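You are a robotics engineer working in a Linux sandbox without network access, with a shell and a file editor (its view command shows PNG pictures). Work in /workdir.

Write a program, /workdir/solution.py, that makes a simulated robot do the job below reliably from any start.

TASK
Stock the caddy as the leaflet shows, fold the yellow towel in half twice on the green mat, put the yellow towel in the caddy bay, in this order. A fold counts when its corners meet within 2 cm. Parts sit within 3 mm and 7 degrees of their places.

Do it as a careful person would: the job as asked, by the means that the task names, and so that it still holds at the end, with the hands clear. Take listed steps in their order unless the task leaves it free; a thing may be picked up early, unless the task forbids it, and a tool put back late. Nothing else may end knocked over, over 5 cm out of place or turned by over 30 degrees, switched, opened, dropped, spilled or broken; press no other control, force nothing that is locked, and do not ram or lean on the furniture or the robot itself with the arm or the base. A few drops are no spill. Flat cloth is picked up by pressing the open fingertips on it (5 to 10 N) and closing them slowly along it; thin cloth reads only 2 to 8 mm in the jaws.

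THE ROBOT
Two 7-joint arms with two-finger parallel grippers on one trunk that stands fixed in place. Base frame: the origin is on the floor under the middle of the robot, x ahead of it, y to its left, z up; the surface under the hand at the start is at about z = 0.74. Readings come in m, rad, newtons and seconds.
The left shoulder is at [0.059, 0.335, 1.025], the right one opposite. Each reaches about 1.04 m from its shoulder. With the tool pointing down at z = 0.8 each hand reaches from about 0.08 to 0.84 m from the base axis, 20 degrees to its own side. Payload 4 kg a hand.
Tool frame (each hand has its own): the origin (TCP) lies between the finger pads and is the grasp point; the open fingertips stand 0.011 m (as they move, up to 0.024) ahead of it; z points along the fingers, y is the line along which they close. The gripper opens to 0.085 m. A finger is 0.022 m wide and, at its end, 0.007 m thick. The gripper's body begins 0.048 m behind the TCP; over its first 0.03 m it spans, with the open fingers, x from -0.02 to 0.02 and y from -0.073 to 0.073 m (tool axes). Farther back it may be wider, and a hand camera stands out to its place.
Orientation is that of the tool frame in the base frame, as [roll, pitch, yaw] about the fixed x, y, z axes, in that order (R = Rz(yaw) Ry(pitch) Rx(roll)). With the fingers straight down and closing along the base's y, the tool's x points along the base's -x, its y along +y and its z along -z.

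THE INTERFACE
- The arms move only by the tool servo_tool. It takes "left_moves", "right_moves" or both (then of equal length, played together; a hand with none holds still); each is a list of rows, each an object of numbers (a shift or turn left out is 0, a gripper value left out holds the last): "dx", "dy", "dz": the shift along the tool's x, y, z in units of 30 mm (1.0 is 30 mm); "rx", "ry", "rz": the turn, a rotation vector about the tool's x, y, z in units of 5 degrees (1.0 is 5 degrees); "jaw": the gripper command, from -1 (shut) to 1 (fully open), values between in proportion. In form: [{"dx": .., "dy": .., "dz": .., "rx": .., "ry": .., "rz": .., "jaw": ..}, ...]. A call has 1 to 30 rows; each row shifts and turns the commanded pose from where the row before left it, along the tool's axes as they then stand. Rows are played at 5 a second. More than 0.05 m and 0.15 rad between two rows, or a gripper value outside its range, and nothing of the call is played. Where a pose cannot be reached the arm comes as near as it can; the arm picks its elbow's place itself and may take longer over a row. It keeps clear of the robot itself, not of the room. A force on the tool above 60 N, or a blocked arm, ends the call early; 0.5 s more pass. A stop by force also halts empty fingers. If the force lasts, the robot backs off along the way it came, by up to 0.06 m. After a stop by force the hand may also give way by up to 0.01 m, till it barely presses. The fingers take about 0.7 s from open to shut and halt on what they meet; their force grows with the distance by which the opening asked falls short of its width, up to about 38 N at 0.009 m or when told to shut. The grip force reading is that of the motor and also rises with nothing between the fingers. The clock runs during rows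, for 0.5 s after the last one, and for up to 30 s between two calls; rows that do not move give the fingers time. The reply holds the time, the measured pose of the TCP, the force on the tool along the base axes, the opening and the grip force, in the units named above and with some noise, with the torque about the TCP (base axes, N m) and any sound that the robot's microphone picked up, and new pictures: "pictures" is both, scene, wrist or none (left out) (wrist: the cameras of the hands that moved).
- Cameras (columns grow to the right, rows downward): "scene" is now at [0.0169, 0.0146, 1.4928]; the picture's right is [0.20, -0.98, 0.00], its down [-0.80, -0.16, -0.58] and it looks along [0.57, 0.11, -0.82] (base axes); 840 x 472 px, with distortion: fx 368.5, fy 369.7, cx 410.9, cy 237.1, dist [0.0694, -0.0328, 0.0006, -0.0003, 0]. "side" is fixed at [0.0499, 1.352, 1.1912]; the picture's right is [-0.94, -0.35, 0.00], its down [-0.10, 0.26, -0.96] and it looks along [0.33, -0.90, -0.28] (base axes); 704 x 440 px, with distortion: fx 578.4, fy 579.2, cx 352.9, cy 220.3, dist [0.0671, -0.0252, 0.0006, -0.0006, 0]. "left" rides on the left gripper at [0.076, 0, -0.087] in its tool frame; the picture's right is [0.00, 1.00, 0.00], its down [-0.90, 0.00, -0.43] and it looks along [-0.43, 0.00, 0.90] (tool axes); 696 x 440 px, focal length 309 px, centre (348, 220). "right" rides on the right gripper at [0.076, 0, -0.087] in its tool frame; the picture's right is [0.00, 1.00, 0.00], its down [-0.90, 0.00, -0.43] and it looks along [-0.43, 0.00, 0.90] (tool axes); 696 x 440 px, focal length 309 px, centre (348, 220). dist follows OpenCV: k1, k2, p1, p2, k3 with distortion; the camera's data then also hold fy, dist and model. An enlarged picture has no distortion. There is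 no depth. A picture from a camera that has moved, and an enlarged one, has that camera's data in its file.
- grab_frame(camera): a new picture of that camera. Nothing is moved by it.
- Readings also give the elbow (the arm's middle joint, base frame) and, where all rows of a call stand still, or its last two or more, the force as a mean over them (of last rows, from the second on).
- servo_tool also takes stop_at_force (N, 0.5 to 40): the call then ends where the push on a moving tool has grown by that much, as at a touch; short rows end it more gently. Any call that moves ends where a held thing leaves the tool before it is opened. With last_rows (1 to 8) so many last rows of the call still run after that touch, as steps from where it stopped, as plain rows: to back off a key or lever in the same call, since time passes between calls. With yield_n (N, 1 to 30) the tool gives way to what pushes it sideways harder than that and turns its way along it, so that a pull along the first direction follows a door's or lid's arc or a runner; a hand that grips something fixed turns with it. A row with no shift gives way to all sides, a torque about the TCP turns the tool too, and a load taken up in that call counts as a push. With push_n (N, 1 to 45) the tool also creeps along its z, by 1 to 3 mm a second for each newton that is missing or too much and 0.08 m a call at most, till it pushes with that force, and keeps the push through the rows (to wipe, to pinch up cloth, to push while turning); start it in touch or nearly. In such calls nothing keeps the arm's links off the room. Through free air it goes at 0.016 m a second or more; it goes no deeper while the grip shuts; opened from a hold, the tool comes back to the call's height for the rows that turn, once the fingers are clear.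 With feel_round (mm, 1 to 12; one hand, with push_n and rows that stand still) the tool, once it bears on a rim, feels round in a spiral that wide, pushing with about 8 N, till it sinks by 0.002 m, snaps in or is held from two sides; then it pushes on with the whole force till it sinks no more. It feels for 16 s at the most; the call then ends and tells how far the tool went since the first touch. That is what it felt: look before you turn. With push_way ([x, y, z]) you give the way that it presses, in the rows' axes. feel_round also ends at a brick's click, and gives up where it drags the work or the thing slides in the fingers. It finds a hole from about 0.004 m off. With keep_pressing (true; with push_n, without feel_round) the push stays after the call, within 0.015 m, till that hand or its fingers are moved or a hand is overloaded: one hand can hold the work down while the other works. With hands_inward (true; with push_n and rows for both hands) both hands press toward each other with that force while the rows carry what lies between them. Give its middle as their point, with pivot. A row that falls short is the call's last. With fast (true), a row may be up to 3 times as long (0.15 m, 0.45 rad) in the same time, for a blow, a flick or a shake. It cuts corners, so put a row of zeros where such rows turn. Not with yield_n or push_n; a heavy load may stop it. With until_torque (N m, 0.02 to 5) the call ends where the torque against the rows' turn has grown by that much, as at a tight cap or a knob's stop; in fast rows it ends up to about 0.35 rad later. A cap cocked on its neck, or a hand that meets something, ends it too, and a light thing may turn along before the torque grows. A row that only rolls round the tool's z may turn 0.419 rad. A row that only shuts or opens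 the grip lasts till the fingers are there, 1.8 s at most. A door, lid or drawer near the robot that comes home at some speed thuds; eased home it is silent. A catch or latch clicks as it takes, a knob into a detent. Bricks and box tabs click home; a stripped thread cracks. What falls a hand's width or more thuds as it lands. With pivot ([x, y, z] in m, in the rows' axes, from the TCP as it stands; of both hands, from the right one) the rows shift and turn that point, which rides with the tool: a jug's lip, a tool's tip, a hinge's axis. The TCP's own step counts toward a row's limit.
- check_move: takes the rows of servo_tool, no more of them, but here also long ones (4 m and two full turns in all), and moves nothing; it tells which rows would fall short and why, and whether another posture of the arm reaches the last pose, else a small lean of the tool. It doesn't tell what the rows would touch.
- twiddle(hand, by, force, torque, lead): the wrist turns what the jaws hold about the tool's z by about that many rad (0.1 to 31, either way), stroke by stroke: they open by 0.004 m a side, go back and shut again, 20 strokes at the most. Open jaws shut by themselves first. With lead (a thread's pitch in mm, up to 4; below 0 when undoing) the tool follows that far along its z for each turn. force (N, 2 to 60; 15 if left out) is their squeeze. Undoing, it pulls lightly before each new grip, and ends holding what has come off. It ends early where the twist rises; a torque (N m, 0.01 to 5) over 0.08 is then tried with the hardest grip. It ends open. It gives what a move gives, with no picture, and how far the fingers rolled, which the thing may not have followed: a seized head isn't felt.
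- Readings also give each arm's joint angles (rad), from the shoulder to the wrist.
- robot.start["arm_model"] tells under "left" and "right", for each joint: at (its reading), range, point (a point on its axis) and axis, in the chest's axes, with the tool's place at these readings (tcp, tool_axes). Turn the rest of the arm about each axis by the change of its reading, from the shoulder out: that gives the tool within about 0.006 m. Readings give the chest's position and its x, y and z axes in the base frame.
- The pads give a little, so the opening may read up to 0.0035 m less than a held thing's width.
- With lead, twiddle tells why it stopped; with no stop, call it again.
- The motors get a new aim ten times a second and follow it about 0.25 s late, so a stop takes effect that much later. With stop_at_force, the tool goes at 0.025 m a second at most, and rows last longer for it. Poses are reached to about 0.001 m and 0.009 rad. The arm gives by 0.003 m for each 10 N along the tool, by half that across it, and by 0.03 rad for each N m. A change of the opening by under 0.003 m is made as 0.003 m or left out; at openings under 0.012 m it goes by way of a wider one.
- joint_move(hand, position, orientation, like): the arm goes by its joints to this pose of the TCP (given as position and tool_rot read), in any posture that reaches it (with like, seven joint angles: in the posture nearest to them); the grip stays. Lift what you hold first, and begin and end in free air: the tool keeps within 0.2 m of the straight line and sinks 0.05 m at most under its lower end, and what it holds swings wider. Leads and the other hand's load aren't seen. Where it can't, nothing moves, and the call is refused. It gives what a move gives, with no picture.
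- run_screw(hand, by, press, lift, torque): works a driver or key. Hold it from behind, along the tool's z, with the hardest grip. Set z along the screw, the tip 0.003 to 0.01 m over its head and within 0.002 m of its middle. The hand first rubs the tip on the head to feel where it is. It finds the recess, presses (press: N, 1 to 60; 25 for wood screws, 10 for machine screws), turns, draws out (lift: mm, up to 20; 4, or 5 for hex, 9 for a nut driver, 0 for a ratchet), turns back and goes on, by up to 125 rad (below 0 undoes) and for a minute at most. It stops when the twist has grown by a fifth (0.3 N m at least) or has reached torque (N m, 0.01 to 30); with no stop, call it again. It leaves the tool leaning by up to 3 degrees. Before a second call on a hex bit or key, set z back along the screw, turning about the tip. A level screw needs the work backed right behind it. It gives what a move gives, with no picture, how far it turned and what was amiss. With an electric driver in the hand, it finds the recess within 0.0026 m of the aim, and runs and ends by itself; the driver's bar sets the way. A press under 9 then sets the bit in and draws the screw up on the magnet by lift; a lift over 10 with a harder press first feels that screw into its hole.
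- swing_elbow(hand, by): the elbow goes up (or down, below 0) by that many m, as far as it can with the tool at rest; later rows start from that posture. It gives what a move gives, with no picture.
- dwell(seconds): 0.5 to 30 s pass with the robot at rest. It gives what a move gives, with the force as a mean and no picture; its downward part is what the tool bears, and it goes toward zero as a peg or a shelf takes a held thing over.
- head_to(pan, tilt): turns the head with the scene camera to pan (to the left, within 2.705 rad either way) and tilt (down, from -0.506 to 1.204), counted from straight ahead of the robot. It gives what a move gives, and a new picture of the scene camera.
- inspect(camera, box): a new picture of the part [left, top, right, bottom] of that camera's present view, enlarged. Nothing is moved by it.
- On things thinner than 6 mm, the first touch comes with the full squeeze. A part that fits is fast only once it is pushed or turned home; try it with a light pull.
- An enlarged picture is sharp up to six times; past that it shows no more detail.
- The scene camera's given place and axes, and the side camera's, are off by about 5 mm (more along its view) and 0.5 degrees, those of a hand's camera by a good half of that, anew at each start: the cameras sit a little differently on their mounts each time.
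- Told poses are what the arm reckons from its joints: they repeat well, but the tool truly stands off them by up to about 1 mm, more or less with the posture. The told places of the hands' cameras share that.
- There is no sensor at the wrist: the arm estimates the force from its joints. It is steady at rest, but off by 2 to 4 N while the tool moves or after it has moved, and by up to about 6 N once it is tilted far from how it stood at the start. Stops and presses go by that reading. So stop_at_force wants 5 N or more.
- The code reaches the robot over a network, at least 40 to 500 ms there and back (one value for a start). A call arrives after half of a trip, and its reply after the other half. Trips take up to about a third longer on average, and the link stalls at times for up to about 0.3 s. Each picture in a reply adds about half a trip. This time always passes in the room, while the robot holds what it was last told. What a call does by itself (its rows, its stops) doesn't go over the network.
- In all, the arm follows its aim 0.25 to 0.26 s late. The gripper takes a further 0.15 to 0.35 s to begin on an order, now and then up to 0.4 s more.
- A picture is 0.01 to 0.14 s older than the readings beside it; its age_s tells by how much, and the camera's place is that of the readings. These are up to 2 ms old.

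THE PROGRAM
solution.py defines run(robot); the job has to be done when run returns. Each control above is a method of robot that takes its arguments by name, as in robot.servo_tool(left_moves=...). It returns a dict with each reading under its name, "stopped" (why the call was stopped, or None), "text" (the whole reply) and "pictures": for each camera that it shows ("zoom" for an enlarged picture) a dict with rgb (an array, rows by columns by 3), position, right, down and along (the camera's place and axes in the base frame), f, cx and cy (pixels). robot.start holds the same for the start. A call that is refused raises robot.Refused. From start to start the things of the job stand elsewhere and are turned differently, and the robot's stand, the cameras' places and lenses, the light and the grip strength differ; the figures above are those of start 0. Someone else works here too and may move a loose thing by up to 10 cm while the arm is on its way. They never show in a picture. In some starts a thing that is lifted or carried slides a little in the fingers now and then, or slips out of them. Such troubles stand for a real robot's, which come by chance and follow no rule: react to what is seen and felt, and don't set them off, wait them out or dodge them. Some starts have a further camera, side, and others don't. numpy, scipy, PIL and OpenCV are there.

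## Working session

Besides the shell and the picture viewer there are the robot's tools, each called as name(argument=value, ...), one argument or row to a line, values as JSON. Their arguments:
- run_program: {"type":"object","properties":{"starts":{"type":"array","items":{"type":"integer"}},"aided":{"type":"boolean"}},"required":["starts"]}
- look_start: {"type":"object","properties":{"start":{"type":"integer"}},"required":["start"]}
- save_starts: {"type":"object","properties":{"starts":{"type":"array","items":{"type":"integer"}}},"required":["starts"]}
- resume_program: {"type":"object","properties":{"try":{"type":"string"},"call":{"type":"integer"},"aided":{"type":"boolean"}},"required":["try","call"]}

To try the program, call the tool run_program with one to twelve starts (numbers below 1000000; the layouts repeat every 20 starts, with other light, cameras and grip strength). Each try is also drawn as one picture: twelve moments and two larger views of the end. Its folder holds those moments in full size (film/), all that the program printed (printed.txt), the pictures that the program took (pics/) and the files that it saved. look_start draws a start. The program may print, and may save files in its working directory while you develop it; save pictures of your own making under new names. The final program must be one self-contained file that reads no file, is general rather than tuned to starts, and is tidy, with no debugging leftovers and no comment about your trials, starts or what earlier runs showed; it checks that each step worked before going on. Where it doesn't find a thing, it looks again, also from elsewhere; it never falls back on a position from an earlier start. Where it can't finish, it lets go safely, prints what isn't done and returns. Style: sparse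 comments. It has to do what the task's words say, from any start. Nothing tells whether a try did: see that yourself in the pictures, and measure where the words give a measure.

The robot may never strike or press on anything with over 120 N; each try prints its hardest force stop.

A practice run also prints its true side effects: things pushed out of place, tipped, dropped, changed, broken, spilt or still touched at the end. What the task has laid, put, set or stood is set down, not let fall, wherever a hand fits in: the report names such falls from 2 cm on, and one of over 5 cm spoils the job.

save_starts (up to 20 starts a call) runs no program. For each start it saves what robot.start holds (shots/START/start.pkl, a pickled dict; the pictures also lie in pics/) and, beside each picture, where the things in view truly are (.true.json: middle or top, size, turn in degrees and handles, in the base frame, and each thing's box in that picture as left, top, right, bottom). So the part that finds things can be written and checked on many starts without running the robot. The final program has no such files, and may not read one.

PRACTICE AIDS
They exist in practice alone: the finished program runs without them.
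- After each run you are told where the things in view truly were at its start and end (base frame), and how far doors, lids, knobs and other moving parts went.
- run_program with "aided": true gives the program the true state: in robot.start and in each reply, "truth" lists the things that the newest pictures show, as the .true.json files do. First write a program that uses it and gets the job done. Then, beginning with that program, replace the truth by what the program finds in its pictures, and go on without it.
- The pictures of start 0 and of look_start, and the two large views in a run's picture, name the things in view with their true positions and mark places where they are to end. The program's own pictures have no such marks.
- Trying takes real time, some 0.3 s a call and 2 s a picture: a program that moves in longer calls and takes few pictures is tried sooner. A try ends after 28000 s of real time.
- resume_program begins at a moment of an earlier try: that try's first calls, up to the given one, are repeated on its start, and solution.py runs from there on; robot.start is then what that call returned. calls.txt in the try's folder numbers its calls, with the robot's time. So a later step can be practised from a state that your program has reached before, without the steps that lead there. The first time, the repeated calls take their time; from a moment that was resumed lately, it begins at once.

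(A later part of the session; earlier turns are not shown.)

```bash
cd /workdir; python3 -c "
import json,pickle
for s in range(20):
    th={}
    for c in ['scene','left','right','side']:
        try: d=json.load(open(f'shots/{s}/pics/000_{c}.true.json'))
        except: continue
        for t in d['things']:
            k=(t['name'],tuple(t.get('centre',t.get('top'))))
            th[k]=t
    cad=[t for t in th.values() if t['name']=='tractor caddy'][0]
    c=cad['centre']
    st=pickle.load(open(f'shots/{s}/start.pkl','rb'))
    print('==',s,c,cad['yaw'],list(st['pictures']),st['pictures']['scene']['rgb'].shape,st['pictures']['scene']['f'],st['pictures']['left']['f'],st['pictures']['left']['rgb'].shape,st['left_position'],st['right_position'],st['head pan, tilt'],st['chest position'])
    print('   ',' '.join('%s(%.3f,%.3f)'%(k[0].split()[0],k[1][0]-c[0],k[1][1]-c[1]) for k,t in th.items() if k[0] not in ('caddy bay','tractor caddy')))
"
```

```text
== 0 [0.575, -0.01, 0.757] -90.0 ['scene', 'right', 'left', 'side'] (472, 840, 3) 368.5 309.0 (440, 696, 3) [0.5078, 0.1934, 1.0054] [0.5145, -0.1753, 0.9923] [0.197, 0.956] [-0.0001, 0.0001, 1.0247]
    mix(0.068,-0.251) mix(0.181,-0.229) fuel(-0.173,-0.218) grease(-0.022,-0.236) plug(-0.166,-0.155) long(-0.115,-0.172) long(-0.115,-0.220) tire(-0.115,-0.268) yellow(0.060,0.341) green(0.025,0.345)
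== 1 [0.625, -0.11, 0.757] -90.0 ['scene', 'right', 'left', 'side'] (472, 840, 3) 322.1 309.0 (440, 696, 3) [0.4498, 0.0954, 1.0286] [0.4568, -0.2953, 1.022] [-0.105, 0.881] [-0.0001, -0.0001, 1.025]
    mix(-0.164,-0.262) mix(0.035,-0.324) fuel(0.188,-0.263) grease(-0.099,-0.338) plug(-0.161,-0.153) long(-0.115,-0.172) long(-0.115,-0.220) tire(-0.115,-0.268) yellow(0.013,0.318) green(0.025,0.345)
== 2 [0.575, -0.11, 0.757] -90.0 ['scene', 'right', 'left', 'side'] (472, 840, 3) 393.4 309.0 (440, 696, 3) [0.4532, 0.0836, 1.0609] [0.5345, -0.3283, 0.9999] [0.101, 0.92] [0.0002, -0.0, 1.0248]
    mix(0.078,-0.285) mix(0.232,-0.081) fuel(0.049,-0.215) grease(0.118,-0.183) plug(-0.068,-0.213) long(-0.115,-0.172) long(-0.115,-0.220) tire(-0.115,-0.268) yellow(0.001,0.355)
== 3 [0.475, -0.06, 0.757] -90.0 ['scene', 'right', 'left', 'side'] (472, 840, 3) 335.1 309.0 (440, 696, 3) [0.4517, 0.0839, 1.0462] [0.4171, -0.1937, 1.0722] [0.047, 1.023] [0.0001, 0.0001, 1.0249]
    mix(0.006,-0.311) mix(0.118,-0.281) fuel(-0.107,-0.319) grease(0.194,-0.181) plug(0.049,-0.204) long(-0.115,-0.172) long(-0.115,-0.220) tire(-0.115,-0.268) yellow(0.039,0.306) green(0.025,0.345)
== 4 [0.525, -0.06, 0.757] -90.0 ['scene', 'right', 'left', 'side'] (472, 840, 3) 342.4 309.0 (440, 696, 3) [0.5274, 0.1318, 0.9833] [0.496, -0.2226, 1.0473] [0.007, 0.993] [0.0, 0.0001, 1.025]
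    mix(0.092,-0.329) mix(0.134,-0.179) fuel(-0.012,-0.198) grease(-0.011,-0.259) plug(0.080,-0.175) long(-0.115,-0.172) long(-0.115,-0.220) tire(-0.115,-0.268) yellow(0.051,0.404) green(0.025,0.345) leaflet(0.341,-0.121)
== 5 [0.475, -0.21, 0.757] -90.0 ['scene', 'right', 'left', 'side'] (472, 840, 3) 373.4 309.0 (440, 696, 3) [0.3755, 0.025, 1.0186] [0.4708, -0.4491, 1.0811] [-0.213, 1.016] [0.0, -0.0001, 1.0246]
    mix(0.165,-0.169) mix(0.178,-0.301) fuel(0.084,-0.189) grease(-0.123,-0.330) plug(-0.054,-0.247) long(-0.115,-0.172) long(-0.115,-0.220) tire(-0.115,-0.268) yellow(-0.007,0.382) green(0.025,0.345)
== 6 [0.475, -0.06, 0.757] -90.0 ['scene', 'right', 'left', 'side'] (472, 840, 3) 350.7 309.0 (440, 696, 3) [0.4464, 0.1085, 1.0714] [0.4648, -0.2815, 1.0914] [0.15, 0.991] [0.0001, 0.0001, 1.0246]
    mix(0.009,-0.165) mix(-0.045,-0.252) fuel(0.035,-0.252) grease(0.181,-0.166) plug(0.151,-0.244) long(-0.115,-0.172) long(-0.115,-0.220) tire(-0.115,-0.268) yellow(0.063,0.318) green(0.025,0.345)
== 7 [0.475, -0.01, 0.757] -90.0 ['scene', 'right', 'left', 'side'] (472, 840, 3) 318.6 309.0 (440, 696, 3) [0.4161, 0.1965, 1.0758] [0.4938, -0.2276, 0.9913] [0.272, 1.016] [-0.0002, -0.0001, 1.0247]
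    mix(-0.033,-0.325) mix(0.102,-0.176) fuel(0.051,-0.329) grease(0.035,-0.221) plug(-0.167,-0.160) long(-0.115,-0.172) long(-0.115,-0.220) tire(-0.115,-0.268) yellow(0.054,0.287) green(0.025,0.345) leaflet(0.353,-0.069)
== 8 [0.525, -0.06, 0.757] -90.0 ['scene', 'right', 'left', 'side'] (472, 840, 3) 354.1 309.0 (440, 696, 3) [0.4465, 0.1079, 1.0506] [0.411, -0.2065, 1.0886] [0.302, 1.005] [-0.0, -0.0, 1.0247]
    mix(0.046,-0.163) mix(-0.175,-0.157) fuel(-0.039,-0.180) grease(0.142,-0.275) plug(-0.040,-0.330) long(-0.115,-0.172) long(-0.115,-0.220) tire(-0.115,-0.268) yellow(0.088,0.296) green(0.025,0.345)
== 9 [0.475, -0.21, 0.757] -90.0 ['scene', 'right', 'left', 'side'] (472, 840, 3) 375.8 309.0 (440, 696, 3) [0.3762, 0.0112, 0.992] [0.4873, -0.5733, 1.0048] [-0.173, 1.023] [-0.0001, 0.0, 1.0249]
    mix(0.056,-0.184) mix(-0.047,-0.174) fuel(0.135,-0.290) grease(0.202,-0.155) plug(-0.125,-0.325) long(-0.115,-0.172) long(-0.115,-0.220) tire(-0.115,-0.268) yellow(0.065,0.362) green(0.025,0.345)
== 10 [0.425, -0.06, 0.757] -90.0 ['scene', 'right', 'left', 'side'] (472, 840, 3) 348.1 309.0 (440, 696, 3) [0.4374, 0.143, 1.0668] [0.4583, -0.2922, 1.0791] [0.051, 1.061] [0.0, -0.0001, 1.0247]
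    mix(0.035,-0.178) mix(0.114,-0.297) fuel(0.049,-0.300) grease(-0.054,-0.313) plug(-0.154,-0.338) long(-0.115,-0.172) long(-0.115,-0.220) tire(-0.115,-0.268) yellow(0.075,0.358) green(0.025,0.345) leaflet(0.364,-0.105)
== 11 [0.475, -0.11, 0.757] -90.0 ['scene', 'right', 'left', 'side'] (472, 840, 3) 368.5 309.0 (440, 696, 3) [0.4489, 0.0968, 1.0473] [0.5303, -0.3505, 1.0207] [0.084, 1.016] [0.0001, -0.0001, 1.0248]
    mix(-0.045,-0.303) mix(0.152,-0.179) fuel(-0.163,-0.214) grease(-0.012,-0.240) plug(0.086,-0.236) long(-0.115,-0.172) long(-0.115,-0.220) tire(-0.115,-0.268) yellow(0.009,0.359) green(0.025,0.345) leaflet(0.324,-0.117)
== 12 [0.525, -0.16, 0.757] -90.0 ['scene', 'right', 'left', 'side'] (472, 840, 3) 322.4 309.0 (440, 696, 3) [0.4543, 0.074, 1.0906] [0.5065, -0.4018, 1.0486] [-0.028, 0.956] [0.0001, 0.0, 1.0248]
    mix(-0.170,-0.212) mix(0.213,-0.171) fuel(-0.019,-0.215) grease(-0.089,-0.319) plug(0.010,-0.341) long(-0.115,-0.172) long(-0.115,-0.220) tire(-0.115,-0.268) yellow(0.138,0.343) green(0.025,0.345)
== 13 [0.575, -0.06, 0.757] -90.0 ['scene', 'right', 'left', 'side'] (472, 840, 3) 318.8 309.0 (440, 696, 3) [0.5197, 0.159, 1.0172] [0.4951, -0.2254, 1.0097] [0.162, 0.955] [0.0, 0.0002, 1.0249]
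    mix(0.111,-0.260) mix(0.014,-0.234) fuel(-0.061,-0.207) grease(0.027,-0.348) plug(0.218,-0.141) long(-0.115,-0.172) long(-0.115,-0.220) tire(-0.115,-0.268) yellow(0.041,0.390) green(0.025,0.345)
== 14 [0.525, -0.16, 0.757] -90.0 ['scene', 'right', 'left', 'side'] (472, 840, 3) 322.0 309.0 (440, 696, 3) [0.4548, 0.0681, 1.0554] [0.4929, -0.3927, 1.0754] [-0.115, 0.939] [-0.0001, -0.0, 1.0247]
    mix(-0.009,-0.260) mix(0.038,-0.198) fuel(0.204,-0.271) grease(0.015,-0.333) plug(-0.131,-0.344) long(-0.115,-0.172) long(-0.115,-0.220) tire(-0.115,-0.268) yellow(0.103,0.330) green(0.025,0.345)
== 15 [0.475, -0.11, 0.757] -90.0 ['scene', 'right', 'left', 'side'] (472, 840, 3) 340.6 309.0 (440, 696, 3) [0.4505, 0.0927, 1.0827] [0.4614, -0.2867, 1.0286] [0.047, 1.011] [-0.0, -0.0001, 1.0248]
    mix(-0.038,-0.193) mix(-0.077,-0.336) fuel(0.147,-0.185) grease(0.099,-0.276) plug(0.063,-0.216) long(-0.115,-0.172) long(-0.115,-0.220) tire(-0.115,-0.268) yellow(0.026,0.301) green(0.025,0.345) leaflet(0.362,-0.067)
== 16 [0.575, -0.06, 0.757] -90.0 ['scene', 'right', 'left', 'side'] (472, 840, 3) 322.0 309.0 (440, 696, 3) [0.5139, 0.1764, 1.0296] [0.5088, -0.3535, 1.0061] [0.133, 0.962] [0.0, -0.0, 1.0248]
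    mix(0.117,-0.207) mix(0.103,-0.294) fuel(-0.172,-0.287) grease(0.005,-0.195) plug(-0.103,-0.341) long(-0.115,-0.172) long(-0.115,-0.220) tire(-0.115,-0.268) yellow(0.076,0.348) green(0.025,0.345)
== 17 [0.575, -0.06, 0.757] -90.0 ['scene', 'right', 'left', 'side'] (472, 840, 3) 313.1 309.0 (440, 696, 3) [0.5054, 0.1997, 1.0364] [0.4513, -0.3025, 1.0685] [0.106, 0.941] [0.0001, -0.0001, 1.0249]
    mix(0.222,-0.295) mix(0.049,-0.240) fuel(0.053,-0.323) grease(-0.027,-0.316) plug(0.134,-0.227) long(-0.115,-0.172) long(-0.115,-0.220) tire(-0.115,-0.268) yellow(0.052,0.322) green(0.025,0.345)
== 18 [0.475, -0.16, 0.757] -90.0 ['scene', 'right', 'left', 'side'] (472, 840, 3) 336.2 309.0 (440, 696, 3) [0.3746, 0.0332, 1.0347] [0.4739, -0.4106, 1.0188] [-0.119, 1.011] [0.0001, -0.0001, 1.0247]
    mix(0.076,-0.229) mix(0.039,-0.302) fuel(-0.089,-0.335) grease(-0.175,-0.233) plug(0.181,-0.187) long(-0.115,-0.172) long(-0.115,-0.220) tire(-0.115,-0.268) yellow(0.068,0.273) green(0.025,0.345) leaflet(0.346,-0.129)
== 19 [0.475, -0.11, 0.757] -90.0 ['scene', 'right', 'left', 'side'] (472, 840, 3) 382.3 309.0 (440, 696, 3) [0.4492, 0.0972, 1.0351] [0.4739, -0.4103, 1.0054] [-0.079, 1.031] [0.0002, 0.0, 1.0247]
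    mix(0.087,-0.183) mix(0.121,-0.327) fuel(-0.046,-0.310) grease(0.181,-0.167) plug(-0.183,-0.259) long(-0.115,-0.172) long(-0.115,-0.220) tire(-0.115,-0.268) yellow(0.045,0.374) green(0.025,0.345) leaflet(0.333,-0.113)
```

```bash
cd /workdir; python3 -c "
import cv2, numpy as np
ims=[cv2.resize(cv2.imread(f'shots/{i}/pics/000_scene.png'),(630,354),interpolation=cv2.INTER_AREA) for i in range(8,20)]
for i,im in enumerate(ims): cv2.putText(im,str(8+i),(10,340),0,1,(0,255,0),2)
cv2.imwrite('tmp/m.png',np.vstack([np.hstack(ims[i:i+3]) for i in range(0,12,3)]))
"
```

```text
(no output)
```

View /workdir/tmp/m.png

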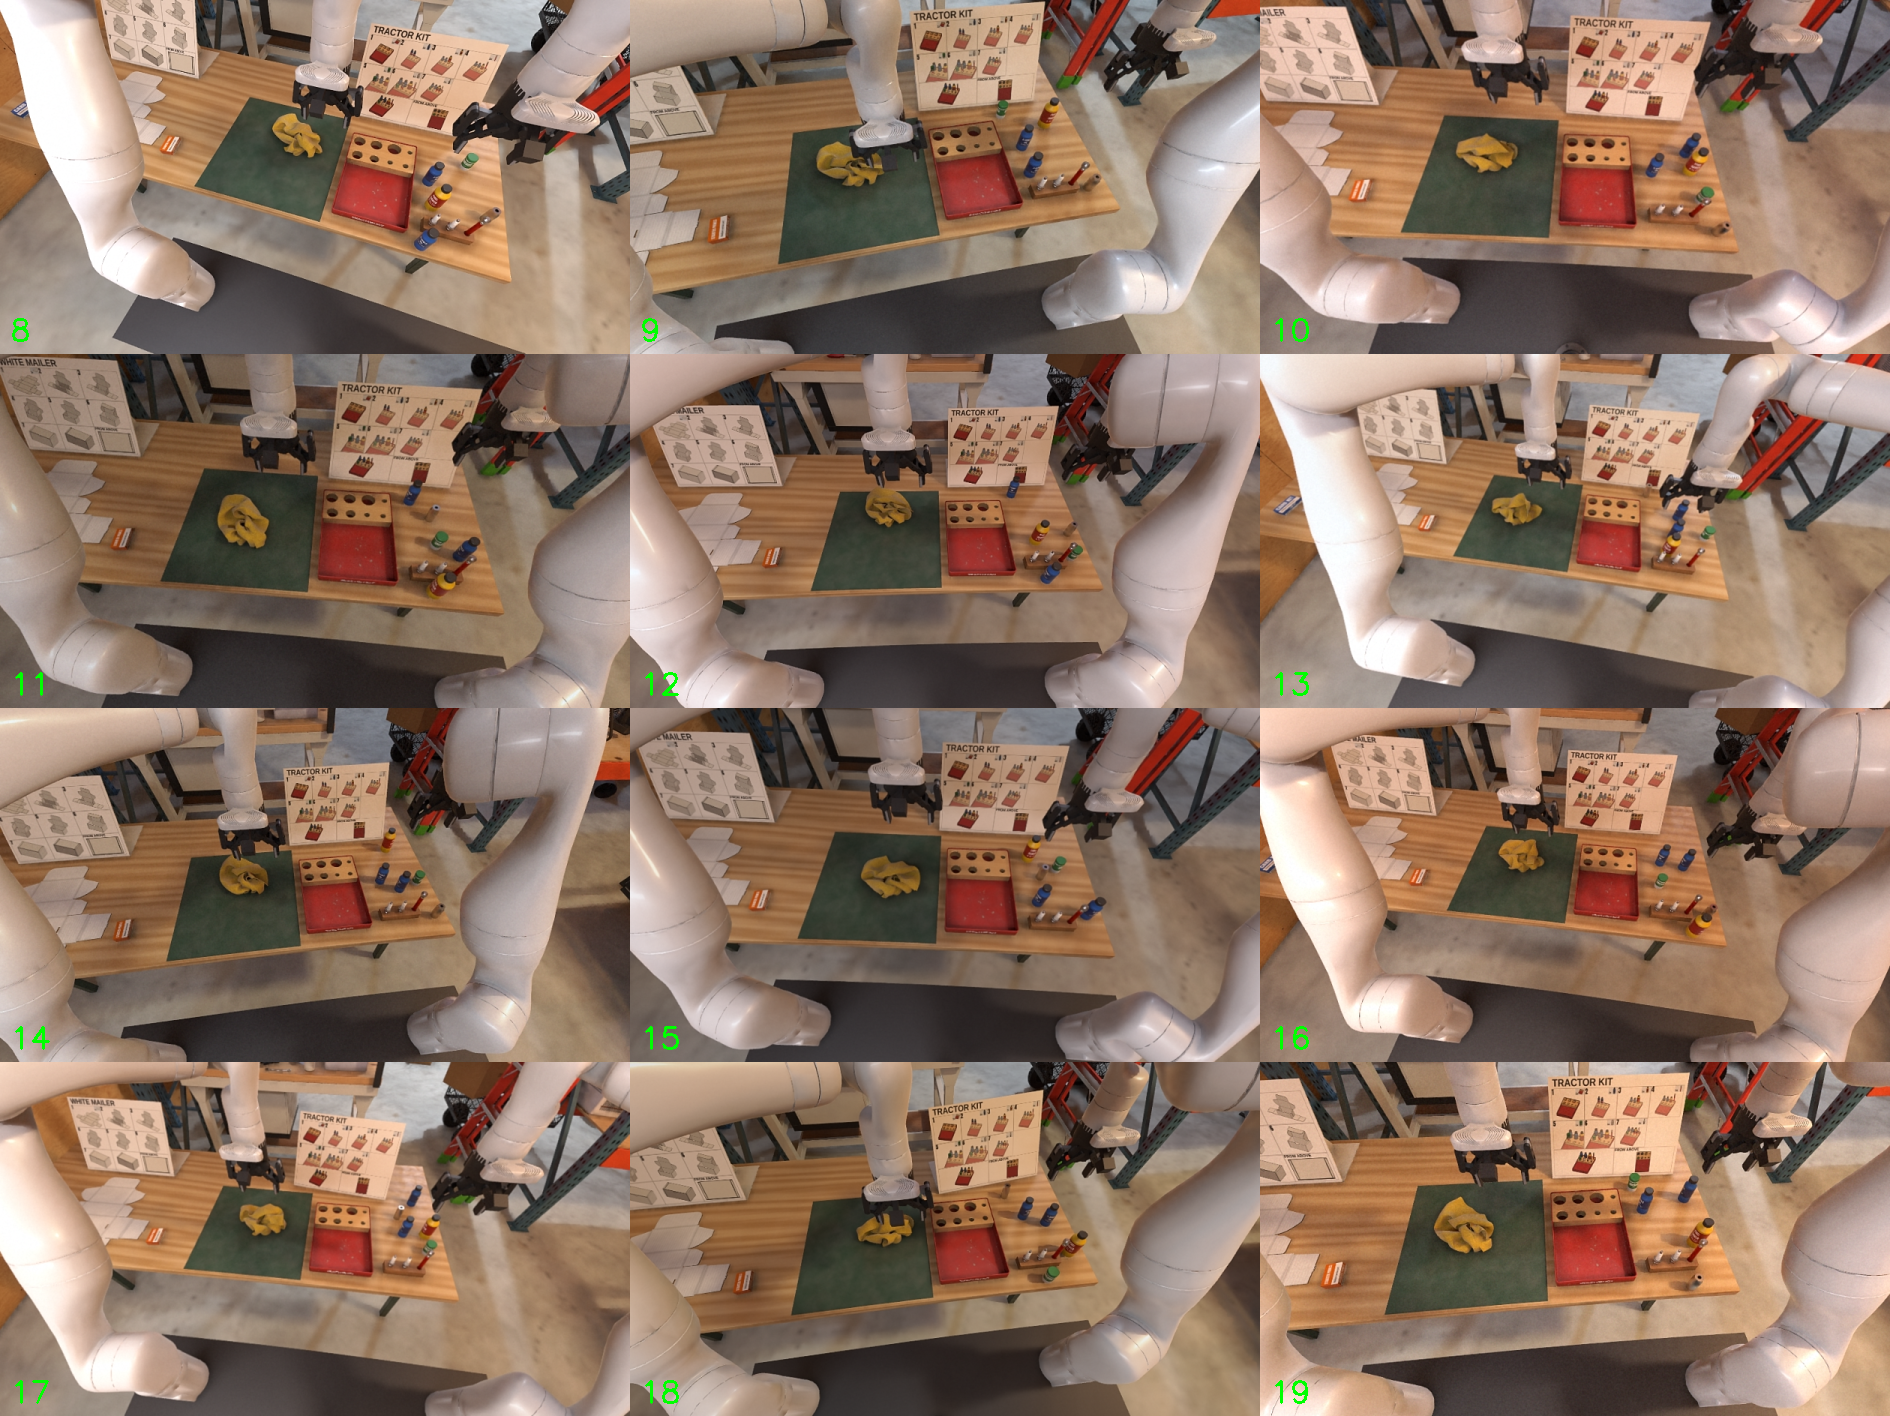

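```bash
cd /workdir; cat > solution.py <<'EOF'
import numpy as np, cv2
from scipy.spatial.transform import Rotation as Rot

def save(n, r, c):
    cv2.imwrite(n, r["pictures"][c]["rgb"][:, :, ::-1])

def run(robot):
    r = robot.inspect(camera="scene", box=[1170-840, 5, 1345-840, 160])
    print(r["text"], {k: v for k, v in r["pictures"]["zoom"].items() if k != "rgb"}, r["pictures"]["zoom"]["rgb"].shape)
    r = robot.servo_tool(left_moves=[{"dy": 1.5}] * 4, pictures="scene")
    print(r["text"])
    r = robot.inspect(camera="scene", box=[325, 5, 505, 160])
    for b in ([325, 25, 420, 85], [410, 20, 505, 80], [335, 65, 430, 125], [410, 65, 505, 125], [345, 105, 420, 155], [420, 100, 495, 150], [385,160,490,230]):
        r = robot.inspect(camera="scene", box=b)
        print(r["pictures"]["zoom"]["rgb"].shape, r["pictures"]["zoom"]["f"])
    R = Rot.from_euler("xyz", [np.pi, 0, np.pi]) * Rot.from_euler("y", -0.6)
    r = robot.joint_move(hand="right", position=[0.56, -0.30, 1.02], orientation=list(R.as_euler("xyz")))
    print(r["text"])
    r = robot.grab_frame(camera="right")
    print(r["text"])
    r = robot.check_move(right_moves=[{"dz": 3}])
    print(r)
EOF
```

```text
(no output)
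```

run_program(
  starts=[5],
  aided=true,
)

```text
start 5: the program ran to its end; ended at 8 s after 13 calls; force stops 0; side effects: none; picture: runs/002_start5/film.png
truly, at the start (base frame, m): mix oil bottle middle [0.64, -0.379, 0.789], turned -80.0 degrees; mix oil bottle middle [0.653, -0.511, 0.789], turned 44.0 degrees; fuel stabilizer bottle middle [0.559, -0.399, 0.796], turned 6.0 degrees; grease jar middle [0.352, -0.54, 0.769], turned -150.0 degrees; plug socket middle [0.421, -0.457, 0.771], turned 124.0 degrees; long spark plug middle [0.36, -0.382, 0.787], turned 0.0 degrees; long spark plug middle [0.36, -0.43, 0.787], turned 0.0 degrees; tire gauge middle [0.36, -0.478, 0.808], turned 0.0 degrees; yellow towel middle [0.468, 0.172, 0.764], its own corners [[0.45, 0.198, 0.743], [0.419, 0.077, 0.778], [0.403, 0.109, 0.769], [0.565, 0.206, 0.743]], 26% lying open; green mat top [0.5, 0.135, 0.742], turned -90.0 degrees; caddy bay top [0.419, -0.21, 0.744], turned -90.0 degrees; tractor caddy middle [0.475, -0.21, 0.757], turned -90.0 degrees
truly, at the end (base frame, m): mix oil bottle middle [0.64, -0.379, 0.789], turned -80.0 degrees; mix oil bottle middle [0.653, -0.511, 0.789], turned 44.0 degrees; fuel stabilizer bottle middle [0.559, -0.399, 0.796], turned 6.0 degrees; grease jar middle [0.352, -0.54, 0.769], turned -150.0 degrees; plug socket middle [0.421, -0.457, 0.771], turned 124.0 degrees; long spark plug middle [0.36, -0.382, 0.787], turned 0.0 degrees; long spark plug middle [0.36, -0.43, 0.787], turned 0.0 degrees; tire gauge middle [0.36, -0.478, 0.808], turned 0.0 degrees; yellow towel middle [0.468, 0.172, 0.764], its own corners [[0.45, 0.198, 0.743], [0.419, 0.077, 0.778], [0.403, 0.109, 0.769], [0.565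, 0.206, 0.743]], 26% lying open; green mat top [0.5, 0.135, 0.742], turned -90.0 degrees; caddy bay top [0.419, -0.21, 0.744], turned -90.0 degrees; tractor caddy middle [0.475, -0.21, 0.757], turned -90.0 degrees; leaflet middle [0.844, -0.212, 0.873], turned -91.0 degrees; starter pawl box middle [0.4, 0.5, 0.75], turned 7.0 degrees
e: [-0.25, -0.34, -0.05]
right_gripper_width: 0.0853
right_grasp_force: 0.0
right_joint angles: [1.143, 0.293, 1.318, 2.009, -0.672, 0.534, -2.567]
right_elbow: [0.1221, -0.218, 1.426]
chest position: [0.0, -0.0001, 1.0246]
chest axes: [[1.0, 0.0, 0.0], [0.0, 1.0, 0.0], [0.0, 0.0, 1.0]]
head pan, tilt: [-0.213, 1.016]
taken
{'stopped': None, 'text': 'every row is in reach', 'every row is in reach': '', 'truth': [{'name': 'mix oil bottle', 'centre': [0.64, -0.379, 0.789], 'size': [0.036, 0.036, 0.098], 'yaw': -80.0, 'tilt': 0, 'foot_top_z': [0.74, 0.838]}, {'name': 'mix oil bottle', 'centre': [0.653, -0.511, 0.789], 'size': [0.036, 0.036, 0.098], 'yaw': 44.0, 'tilt': 0, 'foot_top_z': [0.74, 0.838]}, {'name': 'fuel stabilizer bottle', 'centre': [0.559, -0.399, 0.796], 'size': [0.042, 0.042, 0.112], 'yaw': 6.0, 'tilt': 0, 'foot_top_z': [0.74, 0.852]}, {'name': 'grease jar', 'centre': [0.352, -0.54, 0.769], 'size': [0.034, 0.034, 0.058], 'yaw': -150.0, 'tilt': 0, 'foot_top_z': [0.74, 0.798]}, {'name': 'plug socket', 'centre': [0.421, -0.457, 0.771], 'size': [0.027, 0.027, 0.063], 'yaw': 124.0, 'tilt': 0, 'foot_top_z': [0.74, 0.803]}, {'name': 'long spark plug', 'centre': [0.36, -0.382, 0.787], 'size': [0.023, 0.02, 0.086], 'yaw': 0.0, 'tilt': 0, 'foot_top_z': [0.744, 0.83]}, {'name': 'long spark plug', 'centre': [0.36, -0.43, 0.787], 'size': [0.023, 0.02, 0.086], 'yaw': 0.0, 'tilt': 0, 'foot_top_z': [0.744, 0.83]}, {'name': 'tire gauge', 'centre':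 [0.36, -0.478, 0.808], 'size': [0.018, 0.018, 0.127], 'yaw': 0.0, 'tilt': 0, 'foot_top_z': [0.744, 0.871]}, {'name': 'yellow towel', 'centre': [0.468, 0.172, 0.764], 'corners': [[0.393, 0.165, 0.743], [0.419, 0.077, 0.778], [0.591, 0.213, 0.75], [0.473, 0.264, 0.775]], 'top_z': 0.797, 'own_corners': [[0.45, 0.198, 0.743], [0.419, 0.077, 0.778], [0.403, 0.109, 0.769], [0.565, 0.206, 0.743]], 'lies_open': 0.26}, {'name': 'green mat', 'top': [0.5, 0.135, 0.742], 'size': [0.42, 0.44], 'yaw': -90.0}, {'name': 'caddy bay', 'top': [0.419, -0.21, 0.744], 'size': [0.214, 0.196], 'yaw': -90.0}, {'name': 'tractor caddy', 'centre': [0.475, -0.21, 0.757], 'size': [0.222, 0.316, 0.034], 'yaw': -90.0, 'tilt': 0, 'foot_top_z': [0.74, 0.774]}, {'name': 'leaflet', 'centre': [0.844, -0.212, 0.873], 'size': [0.42, 0.193, 0.265], 'yaw': -91.0, 'tilt': 0, 'foot_top_z': [0.74, 1.005]}, {'name': 'starter pawl box', 'centre': [0.4, 0.5, 0.75], 'size': [0.065, 0.042, 0.02], 'yaw': 7.0, 'tilt': 0, 'foot_top_z': [0.74, 0.76]}], 'pictures': {}}
```

```bash
cd /workdir; ls runs/002_start5 runs/002_start5/*/; cat runs/002_start5/printed.txt | cut -c1-400; cat runs/002_start5/calls.txt
```

```text
runs/002_start5:
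calls.txt
film
film.png
pics
printed.txt
solution.py

runs/002_start5/film/:
00_0s.png
01_0s.png
02_2s.png
03_2s.png
04_2s.png
05_2s.png
06_7s.png
07_7s.png
08_7s.png
09_7s.png
10_8s.png
11_8s.png

runs/002_start5/pics/:
000_left.json
000_left.png
000_right.json
000_right.png
000_scene.json
000_scene.png
000_side.json
000_side.png
001_zoom.json
001_zoom.png
002_scene.json
002_scene.png
003_zoom.json
003_zoom.png
004_zoom.json
004_zoom.png
005_zoom.json
005_zoom.png
006_zoom.json
006_zoom.png
007_zoom.json
007_zoom.png
008_zoom.json
008_zoom.png
009_zoom.json
009_zoom.png
010_zoom.json
010_zoom.png
013_right.json
013_right.png
3.15 times; it has an f, cx and cy of its own {'position': array([ 0.013 , -0.0149,  1.4885]), 'right': array([-0.2106, -0.9776,  0.    ]), 'down': array([-0.8306,  0.1789, -0.5274]), 'along': array([ 0.5156, -0.1111, -0.8496]), 'f': 1177.6, 'cx': 399.3, 'cy': 715.2, 'age_s': 0.041} (475, 840, 3)
clock: 1.8
left_position: [0.375, 0.2054, 1.0186]
left_tool_rot: [-3.138, 0.002, 3.141]
left_force: [1.1, -0.1, -1.9]
left_wrist_torque: [-0.15, 0.11, -0.17]
left_gripper_width: 0.0853
left_grasp_force: 0.0
left_joint angles: [0.031, 0.126, -0.38, 1.827, 0.047, 1.194, 2.714]
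left_elbow: [0.1111, 0.3339, 1.4431]
right_position: [0.4707, -0.4493, 1.081]
right_tool_rot: [-3.14, 0.002, -3.14]
right_force: [0.5, 2.2, 1.9]
right_wrist_torque: [-0.21, -0.1, -0.07]
right_gripper_width: 0.0853
right_grasp_force: 0.0
right_joint angles: [0.494, 0.436, 1.213, 1.445, -0.408, 1.536, -2.44]
right_elbow: [0.226, -0.2511, 1.404]
left joints allow a turn about the tool's z of: [0.349, -5.76]
chest position: [0.0, -0.0001, 1.0246]
chest axes: [[1.0, 0.0001, 0.0], [-0.0001, 1.0, 0.0], [0.0, 0.0, 1.0]]
head pan, tilt: [-0.213, 1.016]
(475, 840, 3) 3052.4
(475, 840, 3) 3052.4
(475, 840, 3) 3023.0
(475, 840, 3) 3019.0
(475, 840, 3) 3594.2
(475, 840, 3) 3594.2
(475, 840, 3) 2545.4
clock: 7.5
left_position: [0.3748, 0.2048, 1.0182]
left_tool_rot: [-3.14, 0.002, 3.141]
left_force: [0.6, 0.3, -1.3]
left_wrist_torque: [-0.31, 0.09, -0.17]
left_gripper_width: 0.0853
left_grasp_force: 0.0
left_joint angles: [0.035, 0.127, -0.382, 1.826, 0.051, 1.196, 2.709]
left_elbow: [0.1119, 0.3341, 1.442]
right_position: [0.5603, -0.3, 1.0202]
right_tool_rot: [-3.137, 0.597, -3.138]
right_force: [-1.7, 1.3, 1.6]
right_wrist_torque: [-0.25, -0.34, -0.05]
right_gripper_width: 0.0853
right_grasp_force: 0.0
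right_joint angles: [1.143, 0.293, 1.318, 2.009, -0.672, 0.534, -2.567]
right_elbow: [0.1221, -0.218, 1.426]
chest position: [0.0, -0.0001, 1.0246]
chest axes: [[1.0, 0.0, 0.0], [0.0, 1.0, 0.0], [0.0, 0.0, 1.0]]
head pan, tilt: [-0.213, 1.016]
taken
{'stopped': None, 'text': 'every row is in reach', 'every row is in reach': '', 'truth': [{'name': 'mix oil bottle', 'centre': [0.64, -0.379, 0.789], 'size': [0.036, 0.036, 0.098], 'yaw': -80.0, 'tilt': 0, 'foot_top_z': [0.74, 0.838]}, {'name': 'mix oil bottle', 'centre': [0.653, -0.511, 0.789], 'size': [0.036, 0.036, 0.098], 'yaw': 44.0, 'tilt': 0, 'foot_top_z': [0.74, 0.838]}, {'name': 'fuel sta
1 0.1 s inspect
2 1.8 s servo_tool
3 2.0 s inspect
4 2.3 s inspect
5 2.5 s inspect
6 2.7 s inspect
7 3.0 s inspect
8 3.2 s inspect
9 3.4 s inspect
10 3.7 s inspect
11 7.5 s joint_move
12 7.6 s grab_frame
13 7.8 s check_move
```

View /workdir/runs/002_start5/film.png

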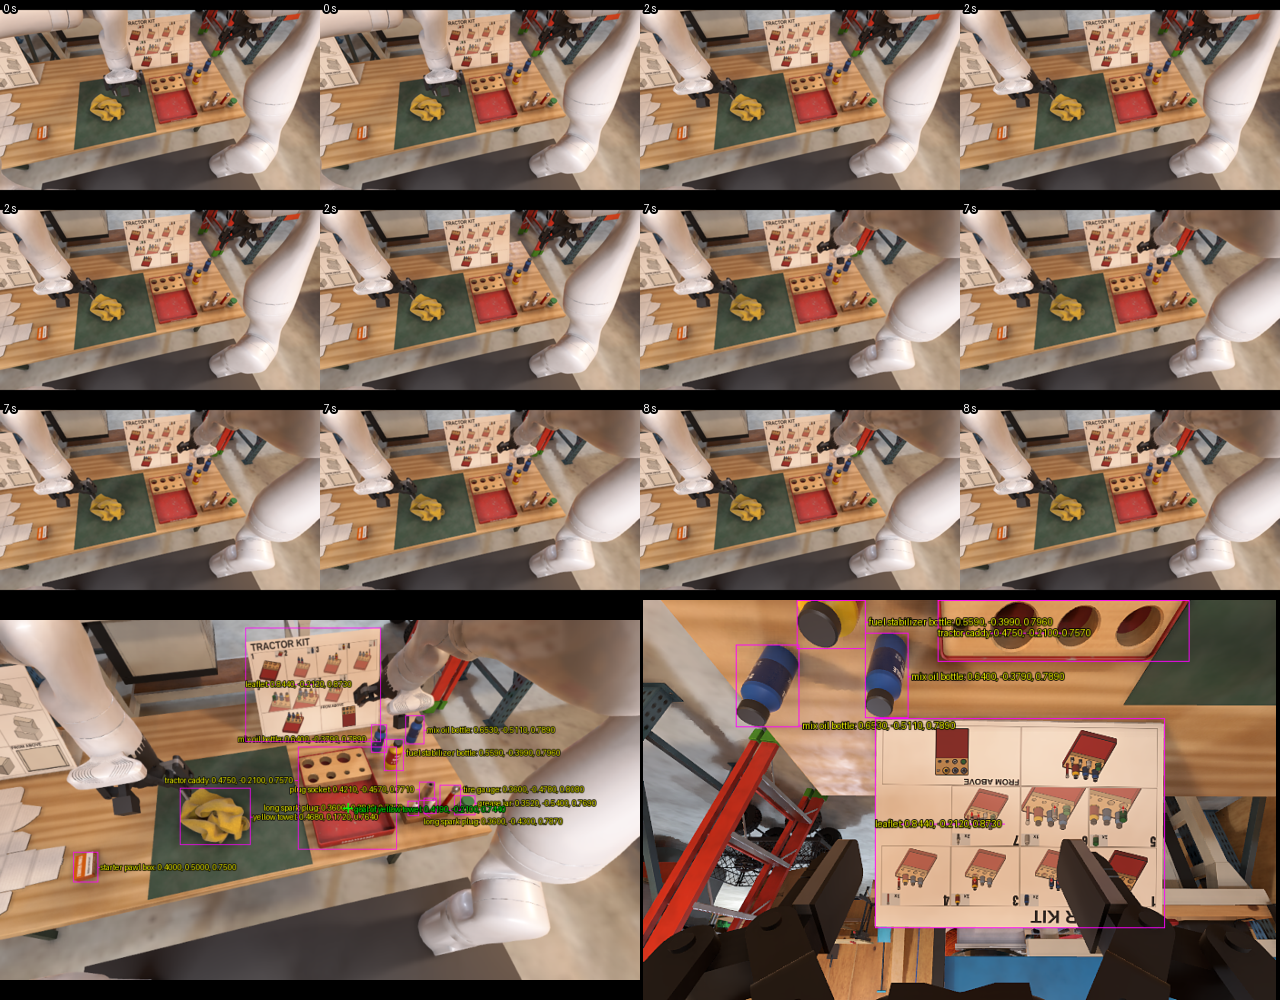

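```bash
cd /workdir; python3 -c "
import cv2, numpy as np
ims=[cv2.imread(f'runs/002_start5/pics/{i:03d}_zoom.png') for i in range(3,11)]
cv2.imwrite('tmp/m.png',np.vstack([np.hstack(ims[i:i+2]) for i in range(0,8,2)]))
"
```

```text
(no output)
```

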